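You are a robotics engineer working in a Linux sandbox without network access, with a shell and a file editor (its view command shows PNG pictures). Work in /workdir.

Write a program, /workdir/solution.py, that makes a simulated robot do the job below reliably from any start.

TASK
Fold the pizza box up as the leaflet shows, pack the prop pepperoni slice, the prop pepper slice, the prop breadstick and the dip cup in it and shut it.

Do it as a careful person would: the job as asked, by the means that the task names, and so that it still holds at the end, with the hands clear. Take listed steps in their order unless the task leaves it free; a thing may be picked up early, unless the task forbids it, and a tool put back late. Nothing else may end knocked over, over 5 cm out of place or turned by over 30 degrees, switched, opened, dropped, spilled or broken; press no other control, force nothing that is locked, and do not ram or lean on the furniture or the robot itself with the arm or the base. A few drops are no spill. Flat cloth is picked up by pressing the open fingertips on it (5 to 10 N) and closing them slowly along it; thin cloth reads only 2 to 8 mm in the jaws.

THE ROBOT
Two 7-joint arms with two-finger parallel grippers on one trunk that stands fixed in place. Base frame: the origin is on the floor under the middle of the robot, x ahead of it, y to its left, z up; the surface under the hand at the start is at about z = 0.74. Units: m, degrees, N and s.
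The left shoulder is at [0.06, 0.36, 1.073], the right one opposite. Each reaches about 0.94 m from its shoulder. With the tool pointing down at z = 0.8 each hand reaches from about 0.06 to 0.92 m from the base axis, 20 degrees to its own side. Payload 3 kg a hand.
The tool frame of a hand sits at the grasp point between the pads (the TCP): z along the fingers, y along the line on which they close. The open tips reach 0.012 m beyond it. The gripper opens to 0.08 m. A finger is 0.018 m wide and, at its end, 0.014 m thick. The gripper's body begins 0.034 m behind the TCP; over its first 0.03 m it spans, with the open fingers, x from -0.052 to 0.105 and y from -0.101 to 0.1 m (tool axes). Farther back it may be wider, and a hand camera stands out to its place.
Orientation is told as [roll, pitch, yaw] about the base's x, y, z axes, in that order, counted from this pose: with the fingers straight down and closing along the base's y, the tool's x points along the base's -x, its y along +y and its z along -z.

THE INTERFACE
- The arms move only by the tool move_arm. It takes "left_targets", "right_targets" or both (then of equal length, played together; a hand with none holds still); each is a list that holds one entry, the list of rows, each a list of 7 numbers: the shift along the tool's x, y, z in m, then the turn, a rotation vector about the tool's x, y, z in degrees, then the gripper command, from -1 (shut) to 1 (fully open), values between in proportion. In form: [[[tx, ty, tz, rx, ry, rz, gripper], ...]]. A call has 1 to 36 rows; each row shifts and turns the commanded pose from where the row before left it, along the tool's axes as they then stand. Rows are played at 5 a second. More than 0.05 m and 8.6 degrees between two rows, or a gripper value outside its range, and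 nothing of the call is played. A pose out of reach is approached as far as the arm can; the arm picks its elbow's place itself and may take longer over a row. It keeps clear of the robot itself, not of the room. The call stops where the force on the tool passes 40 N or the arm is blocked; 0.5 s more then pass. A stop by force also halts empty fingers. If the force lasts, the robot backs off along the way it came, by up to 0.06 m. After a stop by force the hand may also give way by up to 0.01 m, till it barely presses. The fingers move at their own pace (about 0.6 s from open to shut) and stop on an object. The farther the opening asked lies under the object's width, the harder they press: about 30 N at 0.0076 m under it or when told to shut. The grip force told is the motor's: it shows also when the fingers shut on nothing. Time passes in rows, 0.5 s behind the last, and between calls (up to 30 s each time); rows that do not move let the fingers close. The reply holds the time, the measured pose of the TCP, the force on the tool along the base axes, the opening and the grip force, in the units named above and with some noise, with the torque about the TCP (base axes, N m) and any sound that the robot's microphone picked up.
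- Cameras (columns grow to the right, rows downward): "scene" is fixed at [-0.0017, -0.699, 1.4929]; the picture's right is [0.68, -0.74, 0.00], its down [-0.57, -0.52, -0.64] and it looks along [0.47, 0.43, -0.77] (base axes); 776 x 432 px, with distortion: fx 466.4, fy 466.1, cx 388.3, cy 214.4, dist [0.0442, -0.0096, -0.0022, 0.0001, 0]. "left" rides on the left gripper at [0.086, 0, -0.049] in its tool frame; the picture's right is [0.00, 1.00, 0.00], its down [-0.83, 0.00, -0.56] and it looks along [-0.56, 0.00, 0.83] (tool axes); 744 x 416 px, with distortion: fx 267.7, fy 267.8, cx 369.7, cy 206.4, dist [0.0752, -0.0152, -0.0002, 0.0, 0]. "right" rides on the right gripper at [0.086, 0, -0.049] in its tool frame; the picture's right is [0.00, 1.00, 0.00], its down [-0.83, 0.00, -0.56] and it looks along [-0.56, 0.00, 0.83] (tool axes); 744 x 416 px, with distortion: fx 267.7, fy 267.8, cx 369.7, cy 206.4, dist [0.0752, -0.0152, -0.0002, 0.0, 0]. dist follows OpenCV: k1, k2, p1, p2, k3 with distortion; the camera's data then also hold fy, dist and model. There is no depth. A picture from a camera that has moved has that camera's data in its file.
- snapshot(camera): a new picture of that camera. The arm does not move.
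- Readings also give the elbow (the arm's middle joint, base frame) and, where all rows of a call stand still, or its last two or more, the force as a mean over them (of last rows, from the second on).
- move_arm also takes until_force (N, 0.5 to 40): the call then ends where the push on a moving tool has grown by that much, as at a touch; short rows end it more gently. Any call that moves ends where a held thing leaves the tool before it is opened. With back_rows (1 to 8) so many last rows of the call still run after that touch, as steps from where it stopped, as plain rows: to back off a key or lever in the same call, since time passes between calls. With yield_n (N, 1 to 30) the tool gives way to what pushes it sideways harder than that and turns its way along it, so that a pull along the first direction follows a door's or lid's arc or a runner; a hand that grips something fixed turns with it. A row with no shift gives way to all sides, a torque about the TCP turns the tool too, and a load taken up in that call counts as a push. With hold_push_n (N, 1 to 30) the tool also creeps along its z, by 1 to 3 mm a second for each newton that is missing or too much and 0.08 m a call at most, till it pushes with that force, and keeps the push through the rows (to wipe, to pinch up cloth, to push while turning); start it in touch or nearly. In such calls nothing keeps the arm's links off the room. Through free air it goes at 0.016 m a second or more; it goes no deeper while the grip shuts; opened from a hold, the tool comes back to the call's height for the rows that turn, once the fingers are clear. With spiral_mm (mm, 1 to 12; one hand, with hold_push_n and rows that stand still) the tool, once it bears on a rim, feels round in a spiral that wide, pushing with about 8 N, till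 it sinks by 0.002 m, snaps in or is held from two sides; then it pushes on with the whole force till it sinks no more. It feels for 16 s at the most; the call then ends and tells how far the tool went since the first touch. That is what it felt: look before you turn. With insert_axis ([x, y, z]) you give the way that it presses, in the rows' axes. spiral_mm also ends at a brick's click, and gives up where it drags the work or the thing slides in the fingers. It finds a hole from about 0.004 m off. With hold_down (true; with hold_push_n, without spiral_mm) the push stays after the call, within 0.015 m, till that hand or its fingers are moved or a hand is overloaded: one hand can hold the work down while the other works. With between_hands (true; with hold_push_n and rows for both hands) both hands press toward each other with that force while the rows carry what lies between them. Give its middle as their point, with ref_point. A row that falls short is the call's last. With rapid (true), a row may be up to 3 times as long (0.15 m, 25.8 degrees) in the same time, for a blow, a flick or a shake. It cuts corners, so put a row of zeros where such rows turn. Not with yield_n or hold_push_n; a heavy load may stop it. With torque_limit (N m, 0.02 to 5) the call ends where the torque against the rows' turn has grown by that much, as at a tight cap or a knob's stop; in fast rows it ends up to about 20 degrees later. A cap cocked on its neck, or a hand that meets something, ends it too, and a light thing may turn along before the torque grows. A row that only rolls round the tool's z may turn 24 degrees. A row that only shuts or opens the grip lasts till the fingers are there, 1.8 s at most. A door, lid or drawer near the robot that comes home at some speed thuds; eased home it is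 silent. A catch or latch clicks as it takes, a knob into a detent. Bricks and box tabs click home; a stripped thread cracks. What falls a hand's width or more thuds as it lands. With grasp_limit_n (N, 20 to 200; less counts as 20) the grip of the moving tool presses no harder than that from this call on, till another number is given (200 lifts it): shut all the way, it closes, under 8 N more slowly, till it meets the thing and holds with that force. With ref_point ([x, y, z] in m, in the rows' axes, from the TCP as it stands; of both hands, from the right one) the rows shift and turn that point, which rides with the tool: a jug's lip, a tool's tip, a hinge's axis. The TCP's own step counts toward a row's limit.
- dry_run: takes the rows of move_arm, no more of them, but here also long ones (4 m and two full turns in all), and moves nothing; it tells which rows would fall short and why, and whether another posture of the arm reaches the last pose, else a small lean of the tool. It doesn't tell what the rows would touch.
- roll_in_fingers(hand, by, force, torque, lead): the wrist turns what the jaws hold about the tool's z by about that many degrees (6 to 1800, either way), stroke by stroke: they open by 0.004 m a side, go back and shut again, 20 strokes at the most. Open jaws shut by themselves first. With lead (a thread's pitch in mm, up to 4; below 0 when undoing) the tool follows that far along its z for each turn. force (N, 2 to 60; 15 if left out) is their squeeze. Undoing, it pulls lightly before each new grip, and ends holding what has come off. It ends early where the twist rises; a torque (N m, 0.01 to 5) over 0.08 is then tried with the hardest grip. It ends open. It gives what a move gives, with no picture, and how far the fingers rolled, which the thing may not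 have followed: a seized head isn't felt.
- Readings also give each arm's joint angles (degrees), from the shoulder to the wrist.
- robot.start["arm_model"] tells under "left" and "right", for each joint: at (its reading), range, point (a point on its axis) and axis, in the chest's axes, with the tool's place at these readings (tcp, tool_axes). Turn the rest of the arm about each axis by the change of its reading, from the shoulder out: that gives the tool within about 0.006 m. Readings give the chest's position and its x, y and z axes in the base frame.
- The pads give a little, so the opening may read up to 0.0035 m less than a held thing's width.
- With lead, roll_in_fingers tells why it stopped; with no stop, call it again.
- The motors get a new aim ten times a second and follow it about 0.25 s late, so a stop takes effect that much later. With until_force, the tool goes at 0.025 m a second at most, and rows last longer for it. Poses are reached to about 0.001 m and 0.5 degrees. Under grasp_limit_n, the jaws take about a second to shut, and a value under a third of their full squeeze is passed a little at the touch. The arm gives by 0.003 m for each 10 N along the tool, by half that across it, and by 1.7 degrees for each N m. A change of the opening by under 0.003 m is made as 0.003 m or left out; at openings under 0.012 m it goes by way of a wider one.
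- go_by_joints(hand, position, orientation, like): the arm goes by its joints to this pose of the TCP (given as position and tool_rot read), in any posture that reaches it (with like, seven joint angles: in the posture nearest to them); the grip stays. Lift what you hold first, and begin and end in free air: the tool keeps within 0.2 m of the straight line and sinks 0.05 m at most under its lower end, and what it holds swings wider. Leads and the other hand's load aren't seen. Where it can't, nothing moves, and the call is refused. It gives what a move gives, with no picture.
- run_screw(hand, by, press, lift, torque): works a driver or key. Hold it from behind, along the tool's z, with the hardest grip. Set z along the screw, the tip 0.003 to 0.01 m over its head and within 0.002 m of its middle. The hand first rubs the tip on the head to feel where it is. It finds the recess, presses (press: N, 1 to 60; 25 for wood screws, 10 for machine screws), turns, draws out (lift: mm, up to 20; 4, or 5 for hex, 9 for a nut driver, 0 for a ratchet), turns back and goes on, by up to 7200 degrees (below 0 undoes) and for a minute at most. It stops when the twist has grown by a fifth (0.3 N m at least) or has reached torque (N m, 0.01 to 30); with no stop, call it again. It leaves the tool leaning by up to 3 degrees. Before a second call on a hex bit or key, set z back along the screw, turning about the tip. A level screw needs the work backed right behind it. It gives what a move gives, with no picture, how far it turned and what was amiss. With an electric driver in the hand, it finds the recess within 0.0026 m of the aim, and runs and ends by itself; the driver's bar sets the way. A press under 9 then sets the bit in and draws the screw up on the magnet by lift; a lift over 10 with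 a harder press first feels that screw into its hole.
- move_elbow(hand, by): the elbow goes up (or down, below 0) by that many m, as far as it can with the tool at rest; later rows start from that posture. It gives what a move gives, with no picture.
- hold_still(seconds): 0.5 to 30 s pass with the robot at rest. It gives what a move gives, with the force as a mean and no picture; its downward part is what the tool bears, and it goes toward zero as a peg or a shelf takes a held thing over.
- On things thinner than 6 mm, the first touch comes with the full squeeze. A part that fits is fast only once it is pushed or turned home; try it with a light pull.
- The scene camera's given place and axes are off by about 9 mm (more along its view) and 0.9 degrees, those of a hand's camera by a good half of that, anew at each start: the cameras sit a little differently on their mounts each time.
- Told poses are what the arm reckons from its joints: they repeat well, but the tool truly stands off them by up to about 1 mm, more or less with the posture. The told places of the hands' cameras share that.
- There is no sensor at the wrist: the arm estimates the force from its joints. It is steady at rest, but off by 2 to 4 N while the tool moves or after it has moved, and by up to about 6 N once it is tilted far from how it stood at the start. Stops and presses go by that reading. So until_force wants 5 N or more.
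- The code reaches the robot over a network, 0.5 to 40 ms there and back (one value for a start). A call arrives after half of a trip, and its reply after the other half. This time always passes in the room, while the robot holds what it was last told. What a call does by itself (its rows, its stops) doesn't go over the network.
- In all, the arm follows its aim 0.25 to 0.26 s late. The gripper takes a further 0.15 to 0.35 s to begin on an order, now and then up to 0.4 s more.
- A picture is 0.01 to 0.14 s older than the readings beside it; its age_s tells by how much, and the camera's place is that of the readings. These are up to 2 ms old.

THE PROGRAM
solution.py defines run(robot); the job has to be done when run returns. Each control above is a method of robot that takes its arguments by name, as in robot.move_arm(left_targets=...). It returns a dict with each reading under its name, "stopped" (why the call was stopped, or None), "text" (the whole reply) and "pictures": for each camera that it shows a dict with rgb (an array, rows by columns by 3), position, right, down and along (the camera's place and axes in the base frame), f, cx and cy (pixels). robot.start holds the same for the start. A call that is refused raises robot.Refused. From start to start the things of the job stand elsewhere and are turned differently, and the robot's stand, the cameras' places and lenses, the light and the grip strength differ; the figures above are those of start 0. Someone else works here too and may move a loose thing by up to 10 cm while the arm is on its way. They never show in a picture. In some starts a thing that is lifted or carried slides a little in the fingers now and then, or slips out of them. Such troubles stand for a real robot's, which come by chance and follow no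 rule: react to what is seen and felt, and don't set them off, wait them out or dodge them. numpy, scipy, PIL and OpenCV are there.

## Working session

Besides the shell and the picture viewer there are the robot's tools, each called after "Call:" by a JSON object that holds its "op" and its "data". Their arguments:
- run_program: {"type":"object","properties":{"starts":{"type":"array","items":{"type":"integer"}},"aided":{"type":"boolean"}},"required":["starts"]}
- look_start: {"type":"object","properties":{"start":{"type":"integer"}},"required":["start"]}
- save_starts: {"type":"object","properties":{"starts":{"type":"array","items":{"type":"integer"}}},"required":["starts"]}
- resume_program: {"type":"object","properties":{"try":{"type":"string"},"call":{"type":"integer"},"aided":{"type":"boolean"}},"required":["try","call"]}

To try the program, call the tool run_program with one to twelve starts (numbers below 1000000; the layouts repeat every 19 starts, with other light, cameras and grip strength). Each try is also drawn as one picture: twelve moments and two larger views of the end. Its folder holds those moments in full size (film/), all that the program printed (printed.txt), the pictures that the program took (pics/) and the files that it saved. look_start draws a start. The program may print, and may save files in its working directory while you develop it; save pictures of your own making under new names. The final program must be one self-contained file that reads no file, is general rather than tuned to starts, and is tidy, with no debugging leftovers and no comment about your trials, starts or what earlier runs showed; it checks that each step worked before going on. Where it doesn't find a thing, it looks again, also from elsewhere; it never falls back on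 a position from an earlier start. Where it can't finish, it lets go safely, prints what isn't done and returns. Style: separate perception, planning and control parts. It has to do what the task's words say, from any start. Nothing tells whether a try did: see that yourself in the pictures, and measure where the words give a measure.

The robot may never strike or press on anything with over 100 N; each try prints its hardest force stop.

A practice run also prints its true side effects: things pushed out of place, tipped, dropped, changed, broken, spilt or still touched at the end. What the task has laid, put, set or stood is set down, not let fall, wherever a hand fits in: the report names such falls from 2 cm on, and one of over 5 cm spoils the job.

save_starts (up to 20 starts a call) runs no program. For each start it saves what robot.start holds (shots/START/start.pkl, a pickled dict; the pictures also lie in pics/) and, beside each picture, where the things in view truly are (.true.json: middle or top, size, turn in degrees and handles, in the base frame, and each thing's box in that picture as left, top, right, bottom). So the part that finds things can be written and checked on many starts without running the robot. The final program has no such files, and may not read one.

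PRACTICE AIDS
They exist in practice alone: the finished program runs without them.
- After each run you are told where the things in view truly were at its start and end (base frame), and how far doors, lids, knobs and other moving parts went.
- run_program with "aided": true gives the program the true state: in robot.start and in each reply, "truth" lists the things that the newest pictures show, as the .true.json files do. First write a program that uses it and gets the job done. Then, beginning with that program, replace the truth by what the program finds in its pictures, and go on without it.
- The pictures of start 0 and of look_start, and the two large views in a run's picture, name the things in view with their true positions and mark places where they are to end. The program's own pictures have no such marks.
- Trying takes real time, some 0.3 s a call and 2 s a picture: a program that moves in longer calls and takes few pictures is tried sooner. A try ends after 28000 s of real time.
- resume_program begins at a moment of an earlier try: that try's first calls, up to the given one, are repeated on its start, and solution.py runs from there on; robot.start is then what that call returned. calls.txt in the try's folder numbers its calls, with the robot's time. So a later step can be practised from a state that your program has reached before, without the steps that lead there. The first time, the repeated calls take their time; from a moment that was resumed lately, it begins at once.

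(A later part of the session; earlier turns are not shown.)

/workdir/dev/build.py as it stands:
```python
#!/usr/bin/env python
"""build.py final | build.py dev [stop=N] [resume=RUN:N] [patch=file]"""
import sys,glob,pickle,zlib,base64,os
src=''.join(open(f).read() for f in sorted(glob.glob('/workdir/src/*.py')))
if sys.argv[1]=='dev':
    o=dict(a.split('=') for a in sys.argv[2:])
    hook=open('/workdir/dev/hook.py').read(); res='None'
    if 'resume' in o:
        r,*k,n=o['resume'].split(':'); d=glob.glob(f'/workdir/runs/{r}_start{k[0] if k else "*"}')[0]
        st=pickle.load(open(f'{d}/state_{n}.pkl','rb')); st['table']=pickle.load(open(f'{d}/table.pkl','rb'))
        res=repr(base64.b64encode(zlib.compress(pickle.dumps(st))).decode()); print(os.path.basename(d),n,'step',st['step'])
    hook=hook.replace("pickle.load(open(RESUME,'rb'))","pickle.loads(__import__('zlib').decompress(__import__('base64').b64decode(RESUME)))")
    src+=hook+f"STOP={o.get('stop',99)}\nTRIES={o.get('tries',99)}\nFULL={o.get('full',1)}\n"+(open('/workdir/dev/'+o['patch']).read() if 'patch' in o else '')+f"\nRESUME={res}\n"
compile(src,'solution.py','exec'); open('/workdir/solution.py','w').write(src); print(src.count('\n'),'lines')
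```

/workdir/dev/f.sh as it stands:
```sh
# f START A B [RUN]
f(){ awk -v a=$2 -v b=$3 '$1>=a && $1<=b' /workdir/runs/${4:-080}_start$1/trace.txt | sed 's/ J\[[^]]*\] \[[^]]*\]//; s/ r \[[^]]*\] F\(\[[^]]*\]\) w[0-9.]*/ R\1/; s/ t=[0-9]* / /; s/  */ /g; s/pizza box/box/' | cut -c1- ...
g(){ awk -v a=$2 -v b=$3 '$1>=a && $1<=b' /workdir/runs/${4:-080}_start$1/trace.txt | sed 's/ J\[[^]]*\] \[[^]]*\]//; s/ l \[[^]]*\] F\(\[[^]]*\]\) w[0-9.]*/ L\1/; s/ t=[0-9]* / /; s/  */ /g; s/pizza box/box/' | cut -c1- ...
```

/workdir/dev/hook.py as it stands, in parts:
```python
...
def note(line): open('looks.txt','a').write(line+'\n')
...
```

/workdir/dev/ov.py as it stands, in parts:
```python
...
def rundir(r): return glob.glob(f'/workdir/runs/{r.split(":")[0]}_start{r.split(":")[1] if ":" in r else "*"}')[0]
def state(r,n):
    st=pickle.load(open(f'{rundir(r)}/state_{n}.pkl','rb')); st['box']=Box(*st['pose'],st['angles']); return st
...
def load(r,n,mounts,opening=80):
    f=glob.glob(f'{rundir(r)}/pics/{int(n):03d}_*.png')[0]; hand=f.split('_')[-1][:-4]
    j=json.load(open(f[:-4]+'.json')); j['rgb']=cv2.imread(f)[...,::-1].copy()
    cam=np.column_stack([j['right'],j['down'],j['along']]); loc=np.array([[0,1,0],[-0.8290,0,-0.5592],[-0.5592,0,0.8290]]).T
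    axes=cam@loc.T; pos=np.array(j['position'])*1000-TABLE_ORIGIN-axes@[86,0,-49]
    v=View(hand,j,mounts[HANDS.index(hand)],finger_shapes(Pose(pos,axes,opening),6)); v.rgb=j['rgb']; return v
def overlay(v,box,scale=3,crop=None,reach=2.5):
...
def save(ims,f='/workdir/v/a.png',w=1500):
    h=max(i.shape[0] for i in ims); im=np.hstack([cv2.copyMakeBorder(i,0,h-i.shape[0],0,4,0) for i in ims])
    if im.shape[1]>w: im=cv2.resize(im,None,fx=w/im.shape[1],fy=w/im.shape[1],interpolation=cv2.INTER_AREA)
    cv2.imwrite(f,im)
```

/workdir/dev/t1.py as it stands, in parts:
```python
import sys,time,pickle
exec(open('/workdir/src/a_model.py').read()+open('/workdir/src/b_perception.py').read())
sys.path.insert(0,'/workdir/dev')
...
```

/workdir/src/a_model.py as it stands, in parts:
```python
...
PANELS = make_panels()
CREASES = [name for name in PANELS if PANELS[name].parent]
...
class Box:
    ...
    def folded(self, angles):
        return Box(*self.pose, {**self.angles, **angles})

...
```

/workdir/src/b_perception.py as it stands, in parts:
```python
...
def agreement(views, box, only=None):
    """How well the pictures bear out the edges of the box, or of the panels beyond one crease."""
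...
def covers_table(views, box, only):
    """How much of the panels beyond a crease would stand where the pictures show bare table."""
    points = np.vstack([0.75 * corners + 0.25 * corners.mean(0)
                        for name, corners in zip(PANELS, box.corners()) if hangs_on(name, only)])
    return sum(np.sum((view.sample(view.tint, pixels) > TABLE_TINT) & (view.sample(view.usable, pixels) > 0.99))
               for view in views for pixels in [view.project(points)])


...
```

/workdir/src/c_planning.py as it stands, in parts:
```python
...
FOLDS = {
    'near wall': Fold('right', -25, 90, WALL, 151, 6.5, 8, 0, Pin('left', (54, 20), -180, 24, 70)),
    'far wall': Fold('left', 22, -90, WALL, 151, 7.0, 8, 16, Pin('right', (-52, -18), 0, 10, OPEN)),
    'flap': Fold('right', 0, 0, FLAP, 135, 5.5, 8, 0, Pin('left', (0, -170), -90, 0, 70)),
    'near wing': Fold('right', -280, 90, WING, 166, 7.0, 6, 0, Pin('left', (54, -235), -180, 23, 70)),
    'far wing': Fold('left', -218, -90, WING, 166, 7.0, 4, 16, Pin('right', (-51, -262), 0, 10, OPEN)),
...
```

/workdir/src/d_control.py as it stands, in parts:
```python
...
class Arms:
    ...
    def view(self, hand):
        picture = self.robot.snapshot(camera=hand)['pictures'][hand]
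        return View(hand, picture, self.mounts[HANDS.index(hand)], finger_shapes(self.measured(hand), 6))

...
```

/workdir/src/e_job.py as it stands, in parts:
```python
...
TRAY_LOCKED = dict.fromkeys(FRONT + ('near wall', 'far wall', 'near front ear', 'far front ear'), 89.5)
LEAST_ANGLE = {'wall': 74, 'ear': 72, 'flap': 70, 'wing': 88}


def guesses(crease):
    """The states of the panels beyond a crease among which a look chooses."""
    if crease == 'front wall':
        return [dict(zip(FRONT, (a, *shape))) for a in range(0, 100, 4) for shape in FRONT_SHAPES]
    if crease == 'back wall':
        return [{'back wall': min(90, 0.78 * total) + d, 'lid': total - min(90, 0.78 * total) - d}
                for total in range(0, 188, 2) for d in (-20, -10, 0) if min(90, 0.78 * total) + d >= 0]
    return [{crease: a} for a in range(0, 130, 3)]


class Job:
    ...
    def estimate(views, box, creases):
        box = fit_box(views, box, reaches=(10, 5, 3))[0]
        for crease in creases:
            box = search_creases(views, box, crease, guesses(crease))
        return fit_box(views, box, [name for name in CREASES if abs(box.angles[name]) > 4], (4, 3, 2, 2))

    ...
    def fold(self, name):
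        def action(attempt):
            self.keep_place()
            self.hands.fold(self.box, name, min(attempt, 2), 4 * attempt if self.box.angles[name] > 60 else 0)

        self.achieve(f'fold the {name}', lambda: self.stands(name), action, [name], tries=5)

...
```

```bash
cd /workdir && . dev/f.sh; cut -c1-170 runs/081_start0/looks.txt; f 0 696 752 081; echo ...; f 0 770 830 081
```

```text
#769 t710  q0.93 [480.1 -69.   -1.2] err[-0.1  2.1 -0. ] Fr=51/50 Top=34/34 In=71/72
#846 t774  q0.94 [480.2 -68.6  -1.1] err[-0.3  2.3  0. ] Top=53/34 In=51/72
#923 t838  q0.92 [480.6 -69.   -0.9] err[-0.2  2.  -0. ] Top=34/35 In=71/72
#998 t902  q0.93 [481.5 -68.9  -0.9] err[-0.2  2.4  0. ] Top=53/35 In=51/72
#1073 t964  q0.93 [482.  -69.3  -1. ] err[-0.1  2.2  0. ] Top=53/35 In=51/72
#1150 t1030  q0.94 [482.8 -69.3  -0.9] err[-0.2  2.1 -0. ] Top=35/35 In=71/72
   SETBACK 1147 swing:1190 t=1030 l [404.6  71.6 239.9] F[0.4 1.2 1.7] w79.6 r [ 399.  -325.9  242.4] F[-1.  -2.4 -1.3] w79.6 J[ 42 -9 -2 144 0 46 39] [ 13 -30 -8 162 -5 
696 fold_front:1435 l [482.4 43.8 71.1] F[ 2.8 4.1 -1.1] w44.4 R[ 1.6 -6.2 3.6] Top=12 In=10 Fr=91 NFE=92 FFE=92 
698 fold_front:1435 l [481.5 34.9 69.5] F[ 3.4 4.9 -2.1] w44.4 R[ 0.6 -7.1 4.2] box[480 -75 2 178] Top=22 In=12 NFE=105 FFE=94 
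700 fold_front:1435 l [481.7 24. 69.9] F[ 2.2 5.2 -0.6] w44.4 R[ 1.3 -6.7 3.5] Top=31 NFE=109 FFE=96 
702 fold_front:1435 l [481.5 17.4 68.4] F[0.2 3.9 6.5] w41.6 R[ 1.7 -6.4 3.6] Top=37 In=29 
704 fold_front:1445 l [481.4 12.8 62.8] F[0.5 2.4 8.1] w38.4 R[ 0.8 -6.1 3.8] Top=40 In=54 NFE=103 FS=81 
706 fold_front:1445 l [481.9 9.7 56.4] F[1.5 1. 7.9] w35.6 R[ 1.3 -4.6 2.6] Top=38 In=82 NFE=98 FFE=93 FS=83 
708 fold_front:1445 l [481.9 11. 48.3] F[ 1.1 -1.7 10.8] w30.8 R[ 1.6 -3.8 3. ] In=98 NFE=90 FFE=92 
710 fold_front:1445 l [481.1 11.8 36.7] F[-0.9 -1.9 4.1] w30.4 R[2.6 0.1 1.8] box[480 -72 1 178] In=108 Fr=89 FFE=90 FS=85 
712 fold_front:1445 l [480.6 13.2 29.9] F[ 0. -0.2 1.8] w26.4 R[ 1.2 -2.1 -0.6] In=113 Top=42 stopped in row 4 (left hand): the held thing left the to
714 fold_front:1445 l [481.7 16.2 27.3] F[-0.7 -1.4 2.5] w22.8 R[ 2.2 -0.8 -0.6] In=119 stopped in row 4 (left hand): the held thing left the tool; th
716 fold_front:1445 l [481.6 17.5 26.7] F[-0.4 -1.7 2.5] w22.8 R[ 1.5 -0.7 0.9] box[480 -70 1 179] In=121 FS=87 
718 fold_front:1445 l [480.8 19. 26.7] F[ 0.1 -1.9 1.3] w19.6 R[ 2.3 1.5 -0.2] In=123 
720 fold_front:1445 l [481.7 22. 25.8] F[-0.2 -1.9 2.6] w10.4 R[ 1.4 1.5 -1.3] In=121 Top=53 stopped in row 3 (left hand): the held thing left the too
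722 click_front:1464 l [481.7 22.4 26.5] F[1.5 0.4 1. ] w8.8 R[-0.2 -1.5 -0.7] Fr=91 Top=57 
724 click_front:1465 l [481.7 22.4 26.4] F[1.6 0.6 1. ] w8.8 R[-0.5 -1.8 -0.7] 
726 click_front:1464 l [481.8 22.8 28.9] F[ 1. -0.3 -1.5] w8.8 R[-0.2 -1.5 1.2] box[480 -70 3 179] 
728 click_front:1465 l [481.8 22.8 28.9] F[ 0.8 -0.4 -1.6] w8.8 R[ 0.2 -1.2 1.3] Top=58 
730 click_front:1470 l [481.9 22.8 29.1] F[ 0.6 -0.7 -1.6] w8.8 R[ 0.5 -0.9 1.2] 
732 click_front:1473 l [482.1 22.6 27.4] F[ 0. -0.4 0.6] w8.8 R[ 0.8 -1.1 -0.5] 
734 click_front:1473 l [482.1 22.4 26.6] F[ 0.9 -1.7 5.2] w8.8 R[ 0.6 -1.4 -0.6] box[480 -71 1 179] 
736 click_front:1473 l [482.1 22.4 26.6] F[-1.5 0.6 12.7] w8.8 R[ 1.2 -1.9 -0.6] 
738 click_front:1473 l [482.1 22.4 26.5] F[-4.2 2.8 20. ] w8.8 R[ 1.6 -1.6 -0.9] 
740 click_front:1473 l [482.6 22.3 25.1] F[-4.7 4.4 24.5] w8.8 R[ 1.9 -1.6 -1. ] In=119 Top=60 
742 click_front:1473 l [483. 21.9 22.5] F[-4.8 4.6 25.9] w8.8 R[ 1.3 -2.1 -1.2] 
744 click_front:1473 l [483.1 21.9 22.4] F[-3.6 5.8 30.7] w8.8 R[ 1.3 -2.5 -0.8] 
746 click_front:1476 l [483.1 22. 22.4] F[-0.3 1.3 4. ] w8.8 R[ 0.3 -2.6 0. ] 
748 let_go:1299 l [483.3 21.7 22.9] F[0.4 0.8 5.2] w32.0 R[-0.4 -2.2 0. ] In=109 Top=55 
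750 click_front:1478 l [482.1 20.3 73.1] F[ 0.5 -0.2 2.8] w0.0 R[ 0.6 0.6 -1.2] In=79 Top=36 Fr=49 NFE=88 FFE=87 FS=84 
752 click_front:1480 l [481.3 18.4 66.1] F[-2.2 0.9 22.4] w0.0 R[ 1.5 0.3 -1.4] In=86 NFE=90 FFE=93 FS=90 
...
770 line_up:1259 l [485.5 180.3 161.1] F[0. 0.3 1.8] w0.0 R[-2.1 -1.6 1.7] 
772 hover:1273 l [485.4 180.5 161.1] F[0.4 0.3 2.2] w0.0 R[-0.9 -1.8 -0.4] 
775 take_wall:1335 l [485.5 180.3 161.1] F[0.6 0.4 1.3] w0.0 R[-0.7 -2.4 1.2] NS=90 
777 fold_front:1438 l [483.1 73.1 62.6] F[ 1.3 -0.4 -0.5] w70.0 R[-1.1 -1.6 0.7] 
779 fold_front:1439 l [480.7 13.2 59.7] F[ 0.9 3.3 -1.6] w52.8 R[-1.2 -4. 1.4] box[481 -72 3 178] Fr=84 NFE=89 FFE=88 
781 fold_front:1445 l [481.4 13.4 59. ] F[ 2.2 1.8 -0.4] w38.0 R[-0.9 -3. 1.9] In=74 Fr=86 
783 fold_front:1445 l [481.5 10.8 52.4] F[0.2 0.6 1.9] w35.2 R[-0.3 -0.8 0.9] box[481 -72 1 179] In=86 Top=39 Fr=88 
785 fold_front:1445 l [481.8 12.9 45.6] F[-0.6 1.1 8.1] w28.4 R[-1.5 -2. 1.5] In=100 Fr=90 FFE=91 
787 fold_front:1445 l [481.6 13.3 35.6] F[1. 0.8 5.1] w28.4 R[-0.2 -1.5 0.6] In=106 Top=44 FS=86 
789 fold_front:1445 l [481.4 15. 27. ] F[ 0.1 -0.8 2.6] w26.4 R[ 0.2 -0.3 0.3] box[480 -70 1 179] In=109 Top=47 
791 fold_front:1445 l [481.2 16.7 25. ] F[-0.5 -1.5 0.8] w23.2 R[-0.4 0.9 0.7] In=112 Top=49 
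793 fold_front:1445 l [481.2 16.6 26.9] F[-0.2 -0.3 -1.2] w23.2 R[-0.4 0. 1.4] box[480 -70 3 179] 
795 fold_front:1445 l [481.2 18.4 26.8] F[ 0.3 -0.1 0. ] w18.8 R[-0.1 -0.3 1.2] In=116 
797 fold_front:1445 l [481.4 20.3 26.3] F[ 0.7 -0.3 0.3] w14.8 R[ 0. -0.4 0.7] In=120 Top=51 FS=88 
799 click_front:1464 l [481.5 22.4 26.6] F[1.6 1.5 1.1] w8.8 R[-1.1 -0.7 1.9] In=122 Top=57 
801 click_front:1465 l [481.6 22.4 26.7] F[1.6 1.7 1.1] w8.8 R[-1. -1.1 2. ] 
803 click_front:1464 l [481.7 22.7 28.8] F[ 1.3 1.8 -2.6] w8.8 R[-0.2 -1.7 3.8] 
805 click_front:1465 l [481.7 22.6 28.8] F[ 1.2 1.7 -2.6] w8.8 R[-0.3 -1.6 3.7] 
807 click_front:1470 l [481.3 22.4 28.9] F[ 2.1 2.6 -2.6] w8.8 R[-1.1 -2.4 3.8] Top=59 
809 click_front:1473 l [481.6 22.6 26.7] F[ 0.8 1.3 -0.7] w8.8 R[0.2 0.1 0.7] In=120 
811 click_front:1473 l [481.7 22.2 25.3] F[0.6 1.9 4.1] w8.8 R[-0.2 -0.5 0.7] box[480 -71 1 179] 
813 click_front:1473 l [481.8 22.1 25.2] F[-2.7 3.8 11.3] w8.8 R[ 1.6 -0.3 -0.1] 
815 click_front:1473 l [481.9 22.1 25.2] F[-4.2 6. 17.6] w8.8 R[ 1.4 -1. -0.4] 
817 click_front:1473 l [482.1 22.1 24.7] F[-5.6 7.4 22.7] w8.8 R[ 2.1 -1.1 -0.1] 
819 click_front:1473 l [482.7 21.8 22.4] F[-2.4 6.5 25.3] w8.8 R[ 1.2 -1.6 -0.3] Top=61 
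821 click_front:1473 l [482.7 21.8 22.3] F[-4.8 8.5 31.2] w8.8 R[ 1.4 -2.1 -0.3] 
823 click_front:1476 l [482.6 21.8 22.3] F[1.9 3.3 3.3] w8.8 R[-1.3 -2.3 1.1] 
825 let_go:1299 l [482.3 20. 23. ] F[2.5 0. 6.4] w32.0 R[-0.1 -0.8 0.1] In=108 Top=54 
827 click_front:1478 l [481.8 19.5 72.8] F[0.2 1.1 3.6] w0.0 R[ 0.3 -1.5 -0.8] In=79 Top=37 Fr=50 NFE=88 FFE=87 FS=84 
829 click_front:1480 l [481.5 19.3 66. ] F[-4.1 1.9 23.1] w0.0 R[ 1.4 -0.7 -0.6] In=86 NFE=90 FFE=92 FS=90 
```

```bash
cd /workdir && . dev/f.sh; for s in 0 4 5 6 7 9 10 11 12 13 14; do echo -n "$s: "; grep -o "fold:13[0-9]* .* FS=1[0-9][0-9]" runs/080_start$s/trace.txt | sed 's/ r \[.*J\[[^]]*\] \[[^]]*\]//' | tail -2 | cut -c10-110 | tr '\n' '|'; grep -o "FS=[0-9/]*" runs/080_start$s/looks.txt | head -1; done; grep -n "NS=" runs/080_start0/looks.txt | head -2
```

```text
0:  t=487 l [558.3 -54.4  38.2] F[ 1.5  0.1 11.8] w0.0 FS=138| t=498 l [557.7 -54.5  36.5] F[ 1.4 -1.  10.2] w0.0 FS=140|FS=83/83
4:  t=235 l [579.5 -91.6  38.1] F[ 1.7 -1.2 12.8] w0.0 FS=137| t=246 l [578.9 -91.4  37.4] F[ 1.5 -1.1 11. ] w0.0 FS=140|FS=83/83
5:  t=340 l [544.7 -62.4  37.7] F[ 3.3 -0.5  9.9] w0.0 FS=138| t=351 l [544.2 -62.4  36.3] F[ 3.1 -0.7  8.4] w0.0 FS=140|FS=84/83
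6:  t=317 l [576.8 -89.4  38.4] F[ 4.3 -0.4 11.3] w0.0 FS=138| t=328 l [576.1 -89.3  37.2] F[ 3.9 -0.8  9.9] w0.0 FS=140|FS=83/83
7:  t=206 l [579.8 -82.   37.2] F[ 3.5  1.6 12.9] w0.0 FS=138| t=217 l [579.5 -81.9  36.5] F[ 4.   0.4 10.1] w0.0 FS=140|FS=83/83
9:  t=312 l [590.7 -85.   38.6] F[ 4.3 -0.6 11.1] w0.0 FS=137| t=323 l [590.4 -85.1  37.3] F[ 3.  -0.6 10.6] w0.0 FS=139|FS=83/82
10:  t=279 l [508.7  -3.4  38.1] F[ 2.  -0.3  8.7] w0.0 FS=138| t=290 l [508.2  -3.4  37.2] F[2.1 0.5 6. ] w0.0 FS=140|FS=83/83
11:  t=240 l [580.4 -83.7  38.3] F[3.6 0.1 8.9] w0.0 FS=138| t=250 l [579.8 -83.5  36.9] F[ 3.3 -0.9  7.3] w0.0 FS=140|FS=84/83
12:  t=384 l [581.2 -81.2  38.2] F[ 2.6  1.1 10.6] w0.0 FS=138| t=395 l [580.7 -81.4  36.6] F[2.6 0.5 8.8] w0.0 FS=140|FS=84/83
13:  t=261 l [505.4  -2.3  37.5] F[ 2.8  1.4 11.1] w0.0 FS=138| t=271 l [504.7  -2.7  36.1] F[3.4 1.1 9.1] w0.0 FS=140|FS=83/83
14:  t=345 l [536.9 -38.3  37.5] F[ 2.   1.4 13.5] w0.0 FS=138| t=356 l [536.6 -38.5  36.1] F[ 2.4  0.6 10.5] w0.0 FS=140|FS=84/83
29:#535 t453  q0.86 [481.3 -70.9  -1.8] err[-0.1  2.4 -0. ] NS=84/85
```

```bash
cd /workdir && sed -i "s/'far wall': Fold('left', 22, -90, WALL, 151,/'far wall': Fold('left', 22, -90, WALL, 161,/" src/c_planning.py
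python dev/build.py dev stop=4 tries=2 resume=080:0:535
```

```text
080_start0 535 step 2
1994 lines
```

Call:
{"op": "resume_program", "data": {"try": "080_start0", "call": 535, "aided": true}}

```text
start 0: the program ran to its end; ended at 547 s after 92 calls; force stops 0; side effects: none; picture: runs/082_start0/film.png
truly, at the start (base frame, m): pizza box middle [0.456, -0.199, 0.741], turned 151.0 degrees; prop pepperoni slice middle [0.454, 0.226, 0.751], turned 161.0 degrees; pizza box inside top [0.455, -0.2, 0.743], turned 151.0 degrees; prop pepper slice middle [0.678, 0.07, 0.751], turned 87.0 degrees; prop breadstick middle [0.653, 0.163, 0.751], turned 122.0 degrees; dip cup middle [0.371, 0.108, 0.753], turned -60.0 degrees; pizza box left front ear middle [0.618, -0.15, 0.741], turned to -0.0 degrees (shut 90.0, open 0.0); pizza box left side middle [0.558, -0.256, 0.741], turned to 0.0 degrees (shut 90.0, open 0.0); pizza box front wall middle [0.516, -0.092, 0.741], turned to -0.0 degrees (shut 90.0, open 0.0); pizza box wall top middle [0.53, -0.067, 0.741], turned to -0.0 degrees (shut 90.0, open 0.0); pizza box inner wall middle [0.544, -0.043, 0.741], turned to 0.0 degrees (shut 90.0, open 0.0); leaflet middle [0.853, -0.268, 0.873], turned -86.0 degrees; pizza box left back ear middle [0.498, -0.362, 0.741], turned to 0.0 degrees (shut 90.0, open 0.0); pizza box back wall middle [0.395, -0.305, 0.741], turned to -0.0 degrees (shut 90.0, open 0.0); pizza box right front ear middle [0.414, -0.035, 0.741], turned to -0.0 degrees (shut 90.0, open 0.0); pizza box right side middle [0.353, -0.141, 0.741], turned to 0.0 degrees (shut 90.0, open 0.0)
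truly, at the end (base frame, m): pizza box middle [0.482, -0.074, 0.741], turned 178.0 degrees; prop pepperoni slice middle [0.312, 0.224, 0.751], turned 175.0 degrees; pizza box inside top [0.482, -0.075, 0.743], turned 178.0 degrees; prop pepper slice middle [0.678, 0.07, 0.751], turned 87.0 degrees; prop breadstick middle [0.682, 0.195, 0.751], turned 168.0 degrees; dip cup middle [0.266, 0.123, 0.753], turned -60.0 degrees; pizza box right lid wing middle [0.367, -0.312, 0.742], turned to 0.0 degrees (shut 90.0, open 0.0); pizza box right front ear middle [0.39, 0.052, 0.767], turned to -6.4 degrees (shut 90.0, open 0.0); pizza box right back ear middle [0.381, -0.192, 0.767], turned to -6.3 degrees (shut 90.0, open 0.0); pizza box lid middle [0.474, -0.313, 0.742], turned to -0.1 degrees (shut 90.0, open 0.0); pizza box inner wall middle [0.489, 0.106, 0.742], turned to -0.0 degrees (shut 90.0, open 0.0); pizza box wall top middle [0.488, 0.078, 0.742], turned to -0.0 degrees (shut 90.0, open 0.0); pizza box lid flap middle [0.47, -0.425, 0.742], turned to 0.0 degrees (shut 90.0, open 0.0); pizza box front wall middle [0.487, 0.049, 0.742], turned to 0.0 degrees (shut 90.0, open 0.0); pizza box back wall middle [0.478, -0.196, 0.742], turned to 0.1 degrees (shut 90.0, open 0.0); pizza box left lid wing middle [0.581, -0.32, 0.742], turned to 0.0 degrees (shut 90.0, open 0.0)
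truly, parts that move: pizza box left front ear turns from 90 (shut) to 0 (open) degrees: -0 at the start, -27.9 to -0 on the way, -9.6 at the end; pizza box left side turns from 90 (shut) to 0 (open) degrees: 0 at the start, -0.1 to 146.6 on the way, 69.8 at the end; pizza box front wall turns from 90 (shut) to 0 (open) degrees: -0 at the start, -0 to -0 on the way, 0 at the end; pizza box wall top turns from 90 (shut) to 0 (open) degrees: -0 at the start, -0 to -0 on the way, -0 at the end; pizza box inner wall turns from 90 (shut) to 0 (open) degrees: 0 at the start, 0 to 0 on the way, -0 at the end; pizza box left back ear turns from 90 (shut) to 0 (open) degrees: 0 at the start, -27.9 to 0.1 on the way, -9.5 at the end; pizza box back wall turns from 90 (shut) to 0 (open) degrees: -0 at the start, -0 to 0.2 on the way, 0.1 at the end; pizza box right front ear turns from 90 (shut) to 0 (open) degrees: -0 at the start, -18.5 to -0 on the way, -6.4 at the end
fold the far wall: the finger came down on the card
STOPPED fold the side walls : could not fold the far wall
clicks 0 cpu 3 real 134s
```

```bash
cd /workdir && . dev/f.sh; cut -c1-170 runs/082_start0/looks.txt; f 0 536 630 082 | cut -c1-140
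```

```text
#584 t511  q0.76 [480.9 -70.1  -1.4] err[-0.2  2.3 -0.1] FS=8/87 FBE=0/-12 FFE=0/-12
   SETBACK 602 pry:1366 t=526 l [594.  -51.5  21.8] F[ 5.8  3.4 17. ] w79.6 r [431.5 -86.6  15.9] F[-4.  -2.7 25.6] w80.0 J[ 22 48 15 100 5 28 -64] [ 44 27 -11 144 -36 1 
#621 t541  q0.78 [482.3 -71.2  -2.1] err[-0.1  2.4 -0.1] FS=29/70
   SETBACK 618 go:1244 t=541 l [402.2  73.6 235.1] F[0.  0.9 2.4] w79.6 r [ 393.7 -327.9  240. ] F[-0.6 -0.3 -0.3] w80.0 J[ 30 -10 10 145 3 44 37] [ 21 -32 -17 163 -12 48
536 run:1940 l [405.8 72.5 238.2] F[0.5 0.5 0.9] w80.0 R[-2.5 0.6 -1.3] box[481 -73 1 178] pepperoni[312 224 11 175] pepper sl[678 70 11 87]
538 line_up:1259 l [595.8 66.1 160.9] F[0.3 0.1 1.1] w80.0 R[-0.9 -1.6 -1.3] 
540 hover:1273 l [596.3 66.6 161.2] F[-0.1 1.2 1.1] w80.0 R[-1.3 -1.4 0.6] 
543 pin:1352 l [596.1 66.5 161.1] F[0.8 1.3 0.9] w80.0 R[-0.1 -1.9 0.5] 
545 pin:1355 l [595.7 66.4 161.4] F[0.8 1.3 0.8] w80.0 R[ 0.3 -3.6 23.5] 
547 pin:1357 l [595.6 66.4 161.5] F[0.7 1.1 0.8] w80.0 R[-4.3 -4.8 30.1] 
549 fold:1398 l [593.7 -54.2 141.2] F[0.4 0.5 1. ] w80.0 R[-4.5 -5.2 30.6] 
551 fold:1399 l [592.8 -54.2 34.8] F[-0.2 -0.2 1.1] w80.0 R[-4.1 -4.8 30.3] 
553 pry:1364 l [592.1 -54. 22.4] F[0.4 0. 0.2] w80.0 R[-3.6 -4.7 29.2] 
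555 pry:1366 l [591.9 -55.1 15.9] F[0.7 1.6 4.8] w79.6 R[-4.1 -5.4 30.6] 
557 pry:1372 l [584.7 -54. 16. ] F[ 8.5 -0.3 0. ] w80.0 R[-4.3 -4.8 30. ] 
559 pry:1375 l [577.1 -52.3 41. ] F[12.3 0.9 0. ] w80.0 R[-6.6 -3.8 30.1] FS=30 
561 pry:1377 l [577. -52.3 41.1] F[11.7 1.2 0.3] w80.0 R[-7. -3.8 30.7] 
563 pry:1378 l [651.1 -56.1 43.7] F[1. 1.1 0.3] w80.0 R[-6.5 -3.7 30.1] FS=12 
565 pry:1379 l [652. -56.8 44.3] F[0.2 0.5 0.6] w0.0 R[-6.1 -3.4 30.3] 
567 fold:1404 l [557.2 -54.8 35.4] F[ 1.5 1.7 17.9] w0.0 R[-5.2 -3.3 29.7] FS=141 FFE=-10 FBE=-10 
569 fold:1405 l [555.9 -54.9 32.2] F[ 1. 0.4 13. ] w0.0 R[-5. -3.2 29.4] FS=147 FFE=-28 FBE=-28 
571 fold:1406 l [619.8 -55.9 50.7] F[-0.5 0.6 -0.2] w0.0 R[-5.4 -3.3 30.5] FS=87 FFE=-12 FBE=-12 
573 lift:1213 l [619.3 -56.1 141.7] F[ 0.8 0.1 -0.4] w0.0 R[-4.5 -3.1 28. ] 
575 lift:1213 l [620.1 -56.4 141.3] F[0. 0.2 0.8] w0.0 R[-0.4 -1.5 -0.7] 
577 go:1243 l [620.2 -56.2 141.3] F[0.1 0.3 0.7] w0.0 R[-0.8 -1.5 -1.1] 
579 go:1243 l [623.2 65. 142.6] F[1.1 0.7 0.7] w0.0 R[-1.1 -0.2 0.3] 
581 go:1244 l [406.1 72.1 240.4] F[0.2 0.1 1.7] w79.6 R[ 0. -2.2 -1.4] 
585 line_up:1259 l [595.6 67.5 162.5] F[ 0.1 -0.9 0.8] w79.6 R[-1.8 -1.9 0.3] 
587 hover:1273 l [595.4 68. 162.4] F[ 0.5 -0.6 1.7] w79.6 R[-0.8 -0.1 -0.1] 
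590 pin:1352 l [595.6 68. 162.3] F[0.6 0. 1.2] w79.6 R[ 1. -2.3 0.8] 
592 pin:1355 l [595.4 68. 162.3] F[0.5 0. 1.2] w79.6 R[ 0.1 -3.6 25.6] 
594 pin:1357 l [595.3 67.9 162.4] F[0.6 0. 1.1] w79.6 R[-4.7 -2.7 26.5] 
596 fold:1398 l [592.6 -52.9 143.3] F[0.8 1.1 0.5] w79.6 R[-5.1 -2. 26.7] 
598 fold:1399 l [592.7 -52.7 36.1] F[0.4 1.1 0.5] w79.6 R[-5. -2.4 26.7] 
600 pry:1364 l [593.7 -52.1 26.2] F[3.4 1.7 4.9] w79.6 R[-3.9 -2.2 25.6] FS=84 
602 pry:1366 l [594. -51.5 21.8] F[ 5.8 3.4 17. ] w79.6 R[-4. -2.7 25.6] 
604 ease_off:1289 l [615. -54.6 15.8] F[ 0.4 0.7 11.3] w80.0 R[-2. -2.2 25.1] box[483 -73 1 178] FS=56 FFE=-7 FBE=-6 
606 draw_out:1305 l [615.4 -39.9 138.5] F[-0.1 -0.2 -0.8] w79.6 R[-2.4 -2.7 26.1] FS=70 FFE=-10 FBE=-10 
608 draw_out:1307 l [616. 78.2 137. ] F[0.8 0. 0.8] w79.6 R[-3.8 -2.8 26.4] 
610 draw_out:1305 l [616.2 78.1 136.8] F[0.8 0.5 0.5] w79.6 R[-1.1 -1.9 -0.2] 
612 draw_out:1307 l [615.9 77.6 136.6] F[ 0.7 -0.6 0.6] w79.6 R[ 0.1 -0.5 -0.4] 
614 go:1243 l [615.6 78.9 136.5] F[ 0.7 -0.3 0.5] w79.6 R[ 0.2 -0.3 -0.6] 
616 go:1243 l [615.5 79. 137. ] F[0.4 0.6 2.3] w79.6 R[ 0.1 -0.1 0.2] 
618 go:1244 l [402.2 73.6 235.1] F[0. 0.9 2.4] w79.6 R[-0.6 -0.3 -0.3] 
622 draw_out:1305 l [400.3 75.8 280.9] F[ 1.3 0.4 -0.2] w79.6 R[ 0.2 -0.5 -0.6] 
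624 draw_out:1307 l [400.3 195.6 279.2] F[1.2 0.2 1.7] w79.6 R[-0.5 -1.5 0.5] 
626 draw_out:1305 l [400.4 195.8 279.4] F[0.8 0.3 2. ] w79.6 R[-0.4 -1.8 -1.1] 
```

```bash
cd /workdir && ls runs/082_start0/pics/*.png | xargs -n1 basename | tr '\n' ' '; python - <<'E'
import sys; sys.path.insert(0,'dev')
from ov import *
st=state('082',584); box=st['box'].folded({'far wall':0})
pics=sorted(int(f.split('/')[-1].split('_')[0]) for f in glob.glob(rundir('082')+'/pics/*.png'))
vs=[load('082',p,st['mounts']) for p in pics[-5:-3]]
for a in (0,8,20,40,60,70,80,84,87,90,95):
    print(a,[(round(agreement(vs,b,'far wall')),covers_table(vs,b,'far wall')) for e in (0,-6,-12) for b in [box.folded({'far wall':a,'far front ear':e,'far back ear':e})]])
save([overlay(vs[0],box.folded({'far wall':8})),overlay(vs[1],box.folded({'far wall':87,'far front ear':-12,'far back ear':-12}))])
E
```

```text
578_right.png 585_right.png 628_left.png 629_right.png 634_right.png 666_left.png 667_right.png 0 [(3, np.int64(4)), (-12, np.int64(4)), (-14, np.int64(1))]
8 [(25, np.int64(3)), (16, np.int64(5)), (13, np.int64(2))]
20 [(-3, np.int64(1)), (-3, np.int64(4)), (-6, np.int64(5))]
40 [(-4, np.int64(7)), (-6, np.int64(8)), (-4, np.int64(7))]
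60 [(-5, np.int64(7)), (-3, np.int64(7)), (1, np.int64(7))]
70 [(0, np.int64(2)), (0, np.int64(0)), (6, np.int64(1))]
80 [(-3, np.int64(4)), (4, np.int64(0)), (11, np.int64(0))]
84 [(15, np.int64(5)), (23, np.int64(0)), (44, np.int64(0))]
87 [(19, np.int64(5)), (25, np.int64(0)), (56, np.int64(0))]
90 [(1, np.int64(6)), (4, np.int64(4)), (35, np.int64(0))]
95 [(-16, np.int64(7)), (-17, np.int64(4)), (3, np.int64(0))]
```

View /workdir/v/a.png

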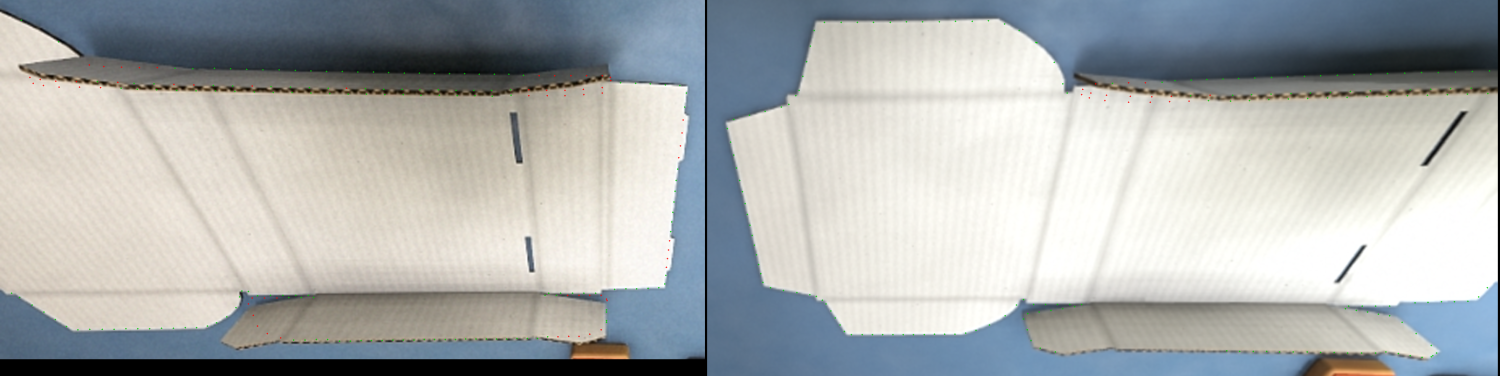

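```bash
cd /workdir && cat > dev/ed.py <<'E'
def sub(f,a,b,n=1):
    s=open(f).read(); assert s.count(a)>=1,(f,a); assert n is None or s.count(a)==n,(f,a,s.count(a)); open(f,'w').write(s.replace(a,b))
def cut(f,a,b,new):
    s=open(f).read(); i=s.index(a); j=s.index(b,i) if b else len(s); open(f,'w').write(s[:i]+new+s[j:])
A,B,C,D,J=['/workdir/src/'+x+'.py' for x in ('a_model','b_perception','c_planning','d_control','e_job')]
H='/workdir/dev/hook.py'
E
python - <<'E'
import sys; sys.path.insert(0,'dev')
from ed import *
cut(J,'def guesses(crease):','    if crease == \'front wall\':','''def guesses(box, crease):
    """The states of the panels beyond a crease among which a look chooses."""
    ears = [name for name in CREASES if PANELS[name].parent == crease and 'ear' in name.split()]
    if ears and max(box.angles[ear] for ear in ears) < 20:
        return [{crease: a, **dict.fromkeys(ears, -bent)} for a in range(0, 100, 3) for bent in (0, 6, 12, 17)
                if a > 60 or not bent]
''')
sub(J,"guesses(crease))","guesses(box, crease))")
sub(J,'''4 * attempt if self.box.angles[name] > 60 else 0)
''','''4 * attempt if self.box.angles[name] > 60 else 0)
            self.box = self.box.folded({name: KEPT_SHARE * FOLDS[name].peak})
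''')
sub(J,"LEAST_ANGLE =","KEPT_SHARE = 0.57       # of a fold, once the card has sprung back\nLEAST_ANGLE =")
E
python dev/build.py dev stop=4 tries=2 resume=080:0:535
```

```text
080_start0 535 step 2
2000 lines
```

Call:
{"op": "resume_program", "data": {"try": "080_start0", "call": 535, "aided": true}}

```text
start 0: the program ran to its end; ended at 705 s after 228 calls; force stops 0; side effects: none; picture: runs/083_start0/film.png
truly, at the start (base frame, m): pizza box middle [0.456, -0.199, 0.741], turned 151.0 degrees; prop pepperoni slice middle [0.454, 0.226, 0.751], turned 161.0 degrees; pizza box inside top [0.455, -0.2, 0.743], turned 151.0 degrees; prop pepper slice middle [0.678, 0.07, 0.751], turned 87.0 degrees; prop breadstick middle [0.653, 0.163, 0.751], turned 122.0 degrees; dip cup middle [0.371, 0.108, 0.753], turned -60.0 degrees; pizza box left front ear middle [0.618, -0.15, 0.741], turned to -0.0 degrees (shut 90.0, open 0.0); pizza box left side middle [0.558, -0.256, 0.741], turned to 0.0 degrees (shut 90.0, open 0.0); pizza box front wall middle [0.516, -0.092, 0.741], turned to -0.0 degrees (shut 90.0, open 0.0); pizza box wall top middle [0.53, -0.067, 0.741], turned to -0.0 degrees (shut 90.0, open 0.0); pizza box inner wall middle [0.544, -0.043, 0.741], turned to 0.0 degrees (shut 90.0, open 0.0); leaflet middle [0.853, -0.268, 0.873], turned -86.0 degrees; pizza box left back ear middle [0.498, -0.362, 0.741], turned to 0.0 degrees (shut 90.0, open 0.0); pizza box back wall middle [0.395, -0.305, 0.741], turned to -0.0 degrees (shut 90.0, open 0.0); pizza box right front ear middle [0.414, -0.035, 0.741], turned to -0.0 degrees (shut 90.0, open 0.0); pizza box right side middle [0.353, -0.141, 0.741], turned to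 0.0 degrees (shut 90.0, open 0.0)
truly, at the end (base frame, m): pizza box middle [0.481, -0.071, 0.741], turned 179.0 degrees; prop pepperoni slice middle [0.312, 0.224, 0.751], turned 175.0 degrees; pizza box inside top [0.481, -0.073, 0.743], turned 179.0 degrees; prop pepper slice middle [0.678, 0.07, 0.751], turned 87.0 degrees; prop breadstick middle [0.682, 0.195, 0.751], turned 168.0 degrees; dip cup middle [0.266, 0.123, 0.753], turned -60.0 degrees; pizza box wall top middle [0.483, 0.023, 0.793], turned to 86.6 degrees (shut 90.0, open 0.0); pizza box right front ear middle [0.421, 0.024, 0.767], turned to 89.6 degrees (shut 90.0, open 0.0); pizza box front wall middle [0.483, 0.026, 0.767], turned to 89.4 degrees (shut 90.0, open 0.0); pizza box inner wall middle [0.483, 0.019, 0.768], turned to 92.6 degrees (shut 90.0, open 0.0); pizza box right lid wing middle [0.368, -0.311, 0.742], turned to 0.3 degrees (shut 90.0, open 0.0); pizza box lid middle [0.476, -0.31, 0.741], turned to -0.0 degrees (shut 90.0, open 0.0); pizza box right side middle [0.389, -0.069, 0.767], turned to 89.6 degrees (shut 90.0, open 0.0); pizza box lid flap middle [0.473, -0.423, 0.742], turned to 0.0 degrees (shut 90.0, open 0.0); pizza box right back ear middle [0.416, -0.163, 0.767], turned to 88.9 degrees (shut 90.0, open 0.0); pizza box back wall middle [0.478, -0.193, 0.741], turned to 0.0 degrees (shut 90.0, open 0.0)
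truly, parts that move: pizza box left front ear turns from 90 (shut) to 0 (open) degrees: -0 at the start, -27.9 to 148 on the way, 89.6 at the end; pizza box left side turns from 90 (shut) to 0 (open) degrees: 0 at the start, 0 to 146.7 on the way, 89.1 at the end; pizza box front wall turns from 90 (shut) to 0 (open) degrees: -0 at the start, -0 to 91.1 on the way, 89.4 at the end; pizza box wall top turns from 90 (shut) to 0 (open) degrees: -0 at the start, -0 to 98 on the way, 86.6 at the end; pizza box inner wall turns from 90 (shut) to 0 (open) degrees: 0 at the start, 0 to 109.8 on the way, 92.6 at the end; pizza box left back ear turns from 90 (shut) to 0 (open) degrees: 0 at the start, -27.9 to 150.3 on the way, 89 at the end; pizza box back wall turns from 90 (shut) to 0 (open) degrees: -0 at the start, -0.9 to 11.5 on the way, 0 at the end; pizza box right front ear turns from 90 (shut) to 0 (open) degrees: -0 at the start, -6.4 to 146.8 on the way, 89.6 at the end
clicks 2 cpu 8 real 459s
```

```bash
cd /workdir && . dev/f.sh; cut -c1-170 runs/083_start0/looks.txt; f 0 696 752 083 | cut -c1-140
```

```text
#584 t509  q0.85 [480.3 -70.   -1.2] err[-0.1  2.5 -0.1] FS=87/87 FBE=-12/-13 FFE=-12/-13
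#631 t570  q0.84 [479.9 -70.2  -1.2] err[-0.1  2.4 -0. ] NFE=89/87 FFE=89/88
#678 t633  q0.91 [479.7 -70.4  -1.2] err[-0.3  2.1 -0. ] NBE=88/89 FBE=88/89
#763 t705  q0.93 [481.  -68.9  -1.3] err[ 0.1  2.1 -0. ] Fr=90/89 Top=89/87 In=89/93
696 fold_front:1435 l [482.8 43.7 71.2] F[ 2.9 4.8 -1.1] w44.4 R[-0.2 -3. 5.2] Top=13 In=11 Fr=91 NFE=91 FFE=91 
698 fold_front:1435 l [482.4 34.9 68.9] F[ 2.7 5.8 -1.6] w44.0 R[-0.5 -4.6 5.7] box[482 -74 2 178] Top=24 In=12 NFE=98 FFE=94 
700 fold_front:1435 l [482.5 24. 70. ] F[3.8 4.5 0.2] w44.4 R[-0.6 -4.2 3.8] Top=33 NFE=105 FFE=96 
702 fold_front:1435 l [482. 16.6 67. ] F[1.6 3.6 4.1] w41.2 R[-0.1 -4.1 4.2] Top=55 NFE=103 
704 fold_front:1445 l [481.9 12.8 61.1] F[1. 1.6 4.9] w38.4 R[ 0.3 -2.8 3.7] Top=79 NFE=92 FS=87 
706 fold_front:1445 l [481.6 9.9 55.3] F[-0.2 1.4 7.9] w34.4 R[ 1.2 -1.7 4.3] Top=97 In=14 NFE=90 FFE=93 FS=90 
708 fold_front:1445 l [481.7 11.9 45.7] F[ 1.1 -1. 7.8] w29.6 R[ 1.3 -0.5 4.3] box[482 -72 1 178] In=35 
710 fold_front:1445 l [481.7 12.1 36.8] F[ 0.6 -1.5 5.5] w30.0 R[1.9 0.5 3.7] In=45 FFE=91 
712 fold_front:1445 l [481.4 13.6 28.4] F[ 0.2 -0.7 4.7] w27.2 R[1.6 1.2 2.9] In=55 
714 fold_front:1445 l [481.5 15.4 26.8] F[-1.8 -0.4 3.8] w24.4 R[0.9 1.7 3.7] In=61 
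716 fold_front:1445 l [481.2 15.9 26.8] F[-1.4 -1.2 0.5] w24.0 R[0.5 1.8 3.8] box[481 -70 2 179] 
718 fold_front:1445 l [481. 17.7 27.8] F[-1.2 -3. 1.4] w22.4 R[1.1 3.2 3.2] In=66 Fr=89 Top=95 
720 fold_front:1445 l [481.8 19.1 28.4] F[-1.9 -3.4 2.7] w20.0 R[1.7 4.8 2.7] In=76 Top=87 
722 click_front:1464 l [481.6 20.9 29.1] F[-1.4 -0.9 5.1] w14.4 R[1. 3.2 3.6] In=98 Top=73 
724 click_front:1465 l [481.6 21.2 29.1] F[-0.8 -1.4 5.2] w13.6 R[2.5 3.5 1.6] In=100 
726 click_front:1464 l [481.8 22.7 30. ] F[0.3 0.1 0. ] w8.8 R[0.7 0.4 4.1] In=110 Top=70 FS=89 
728 click_front:1465 l [481.9 22.7 30.1] F[ 0.4 0.2 -0.1] w9.2 R[0.6 0.3 4.2] 
730 click_front:1470 l [481.8 22.7 29.7] F[0.7 0.1 0.7] w9.2 R[0.4 0.7 4.1] 
732 click_front:1473 l [481.6 22.3 29.3] F[-0.8 1.8 6.7] w9.2 R[-0.7 -0.2 5.6] 
734 click_front:1473 l [481.7 22.2 29.3] F[-2.9 3.5 14.3] w9.2 R[ 1. -0.4 2.8] 
736 click_front:1473 l [481.9 22.2 28.4] F[-5. 5.1 20.2] w9.2 R[ 1.4 -1. 2.7] In=104 Top=76 
738 click_front:1473 l [482.1 21.8 27.5] F[-5.4 6.3 24.3] w9.2 R[ 2.5 -1.3 1.2] In=100 Top=80 heard: click, click
740 click_front:1476 l [482.1 21.9 27.5] F[0. 1.6 5.2] w9.2 R[ 0.9 -1.2 2.4] 
742 let_go:1299 l [482.1 22.1 26.5] F[0.5 0.6 2.5] w32.4 R[-0.1 -0.3 2.7] 
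744 click_front:1478 l [481.7 20.1 72.2] F[1.5 0.4 1.6] w0.0 R[ 0.4 -0.4 2.6] 
746 click_front:1480 l [482. 18.2 66.1] F[-3.8 4.5 19.3] w0.0 R[ 0.5 -1.1 3.4] Top=86 In=93 Fr=90 
748 lift:1213 l [482. 19.3 142.7] F[ 1.2 1.4 -0.5] w0.0 R[-0.9 -0.5 4.2] 
750 let_go:1299 l [481.9 19.4 142.7] F[ 1. 1.3 -0.5] w0.0 R[-0.3 0. 0.5] 
752 lift:1213 l [481.9 19.4 142.7] F[0.7 1.5 0.8] w0.0 R[-0.8 -1.9 -0.1] 
```

```bash
cd /workdir
cat > dev/p_data.py <<'E'
def PATCH(job,spy):
    global filled_share
    fs=filled_share
    def fs2(v,p):
        r=fs(v,p)
        if r<0.97: note(f'  filled #{spy.n} {p.kind[:9]} {r:.2f}')
        return r
    filled_share=fs2
E
python dev/build.py dev patch=p_data.py
```

```text
2008 lines
```

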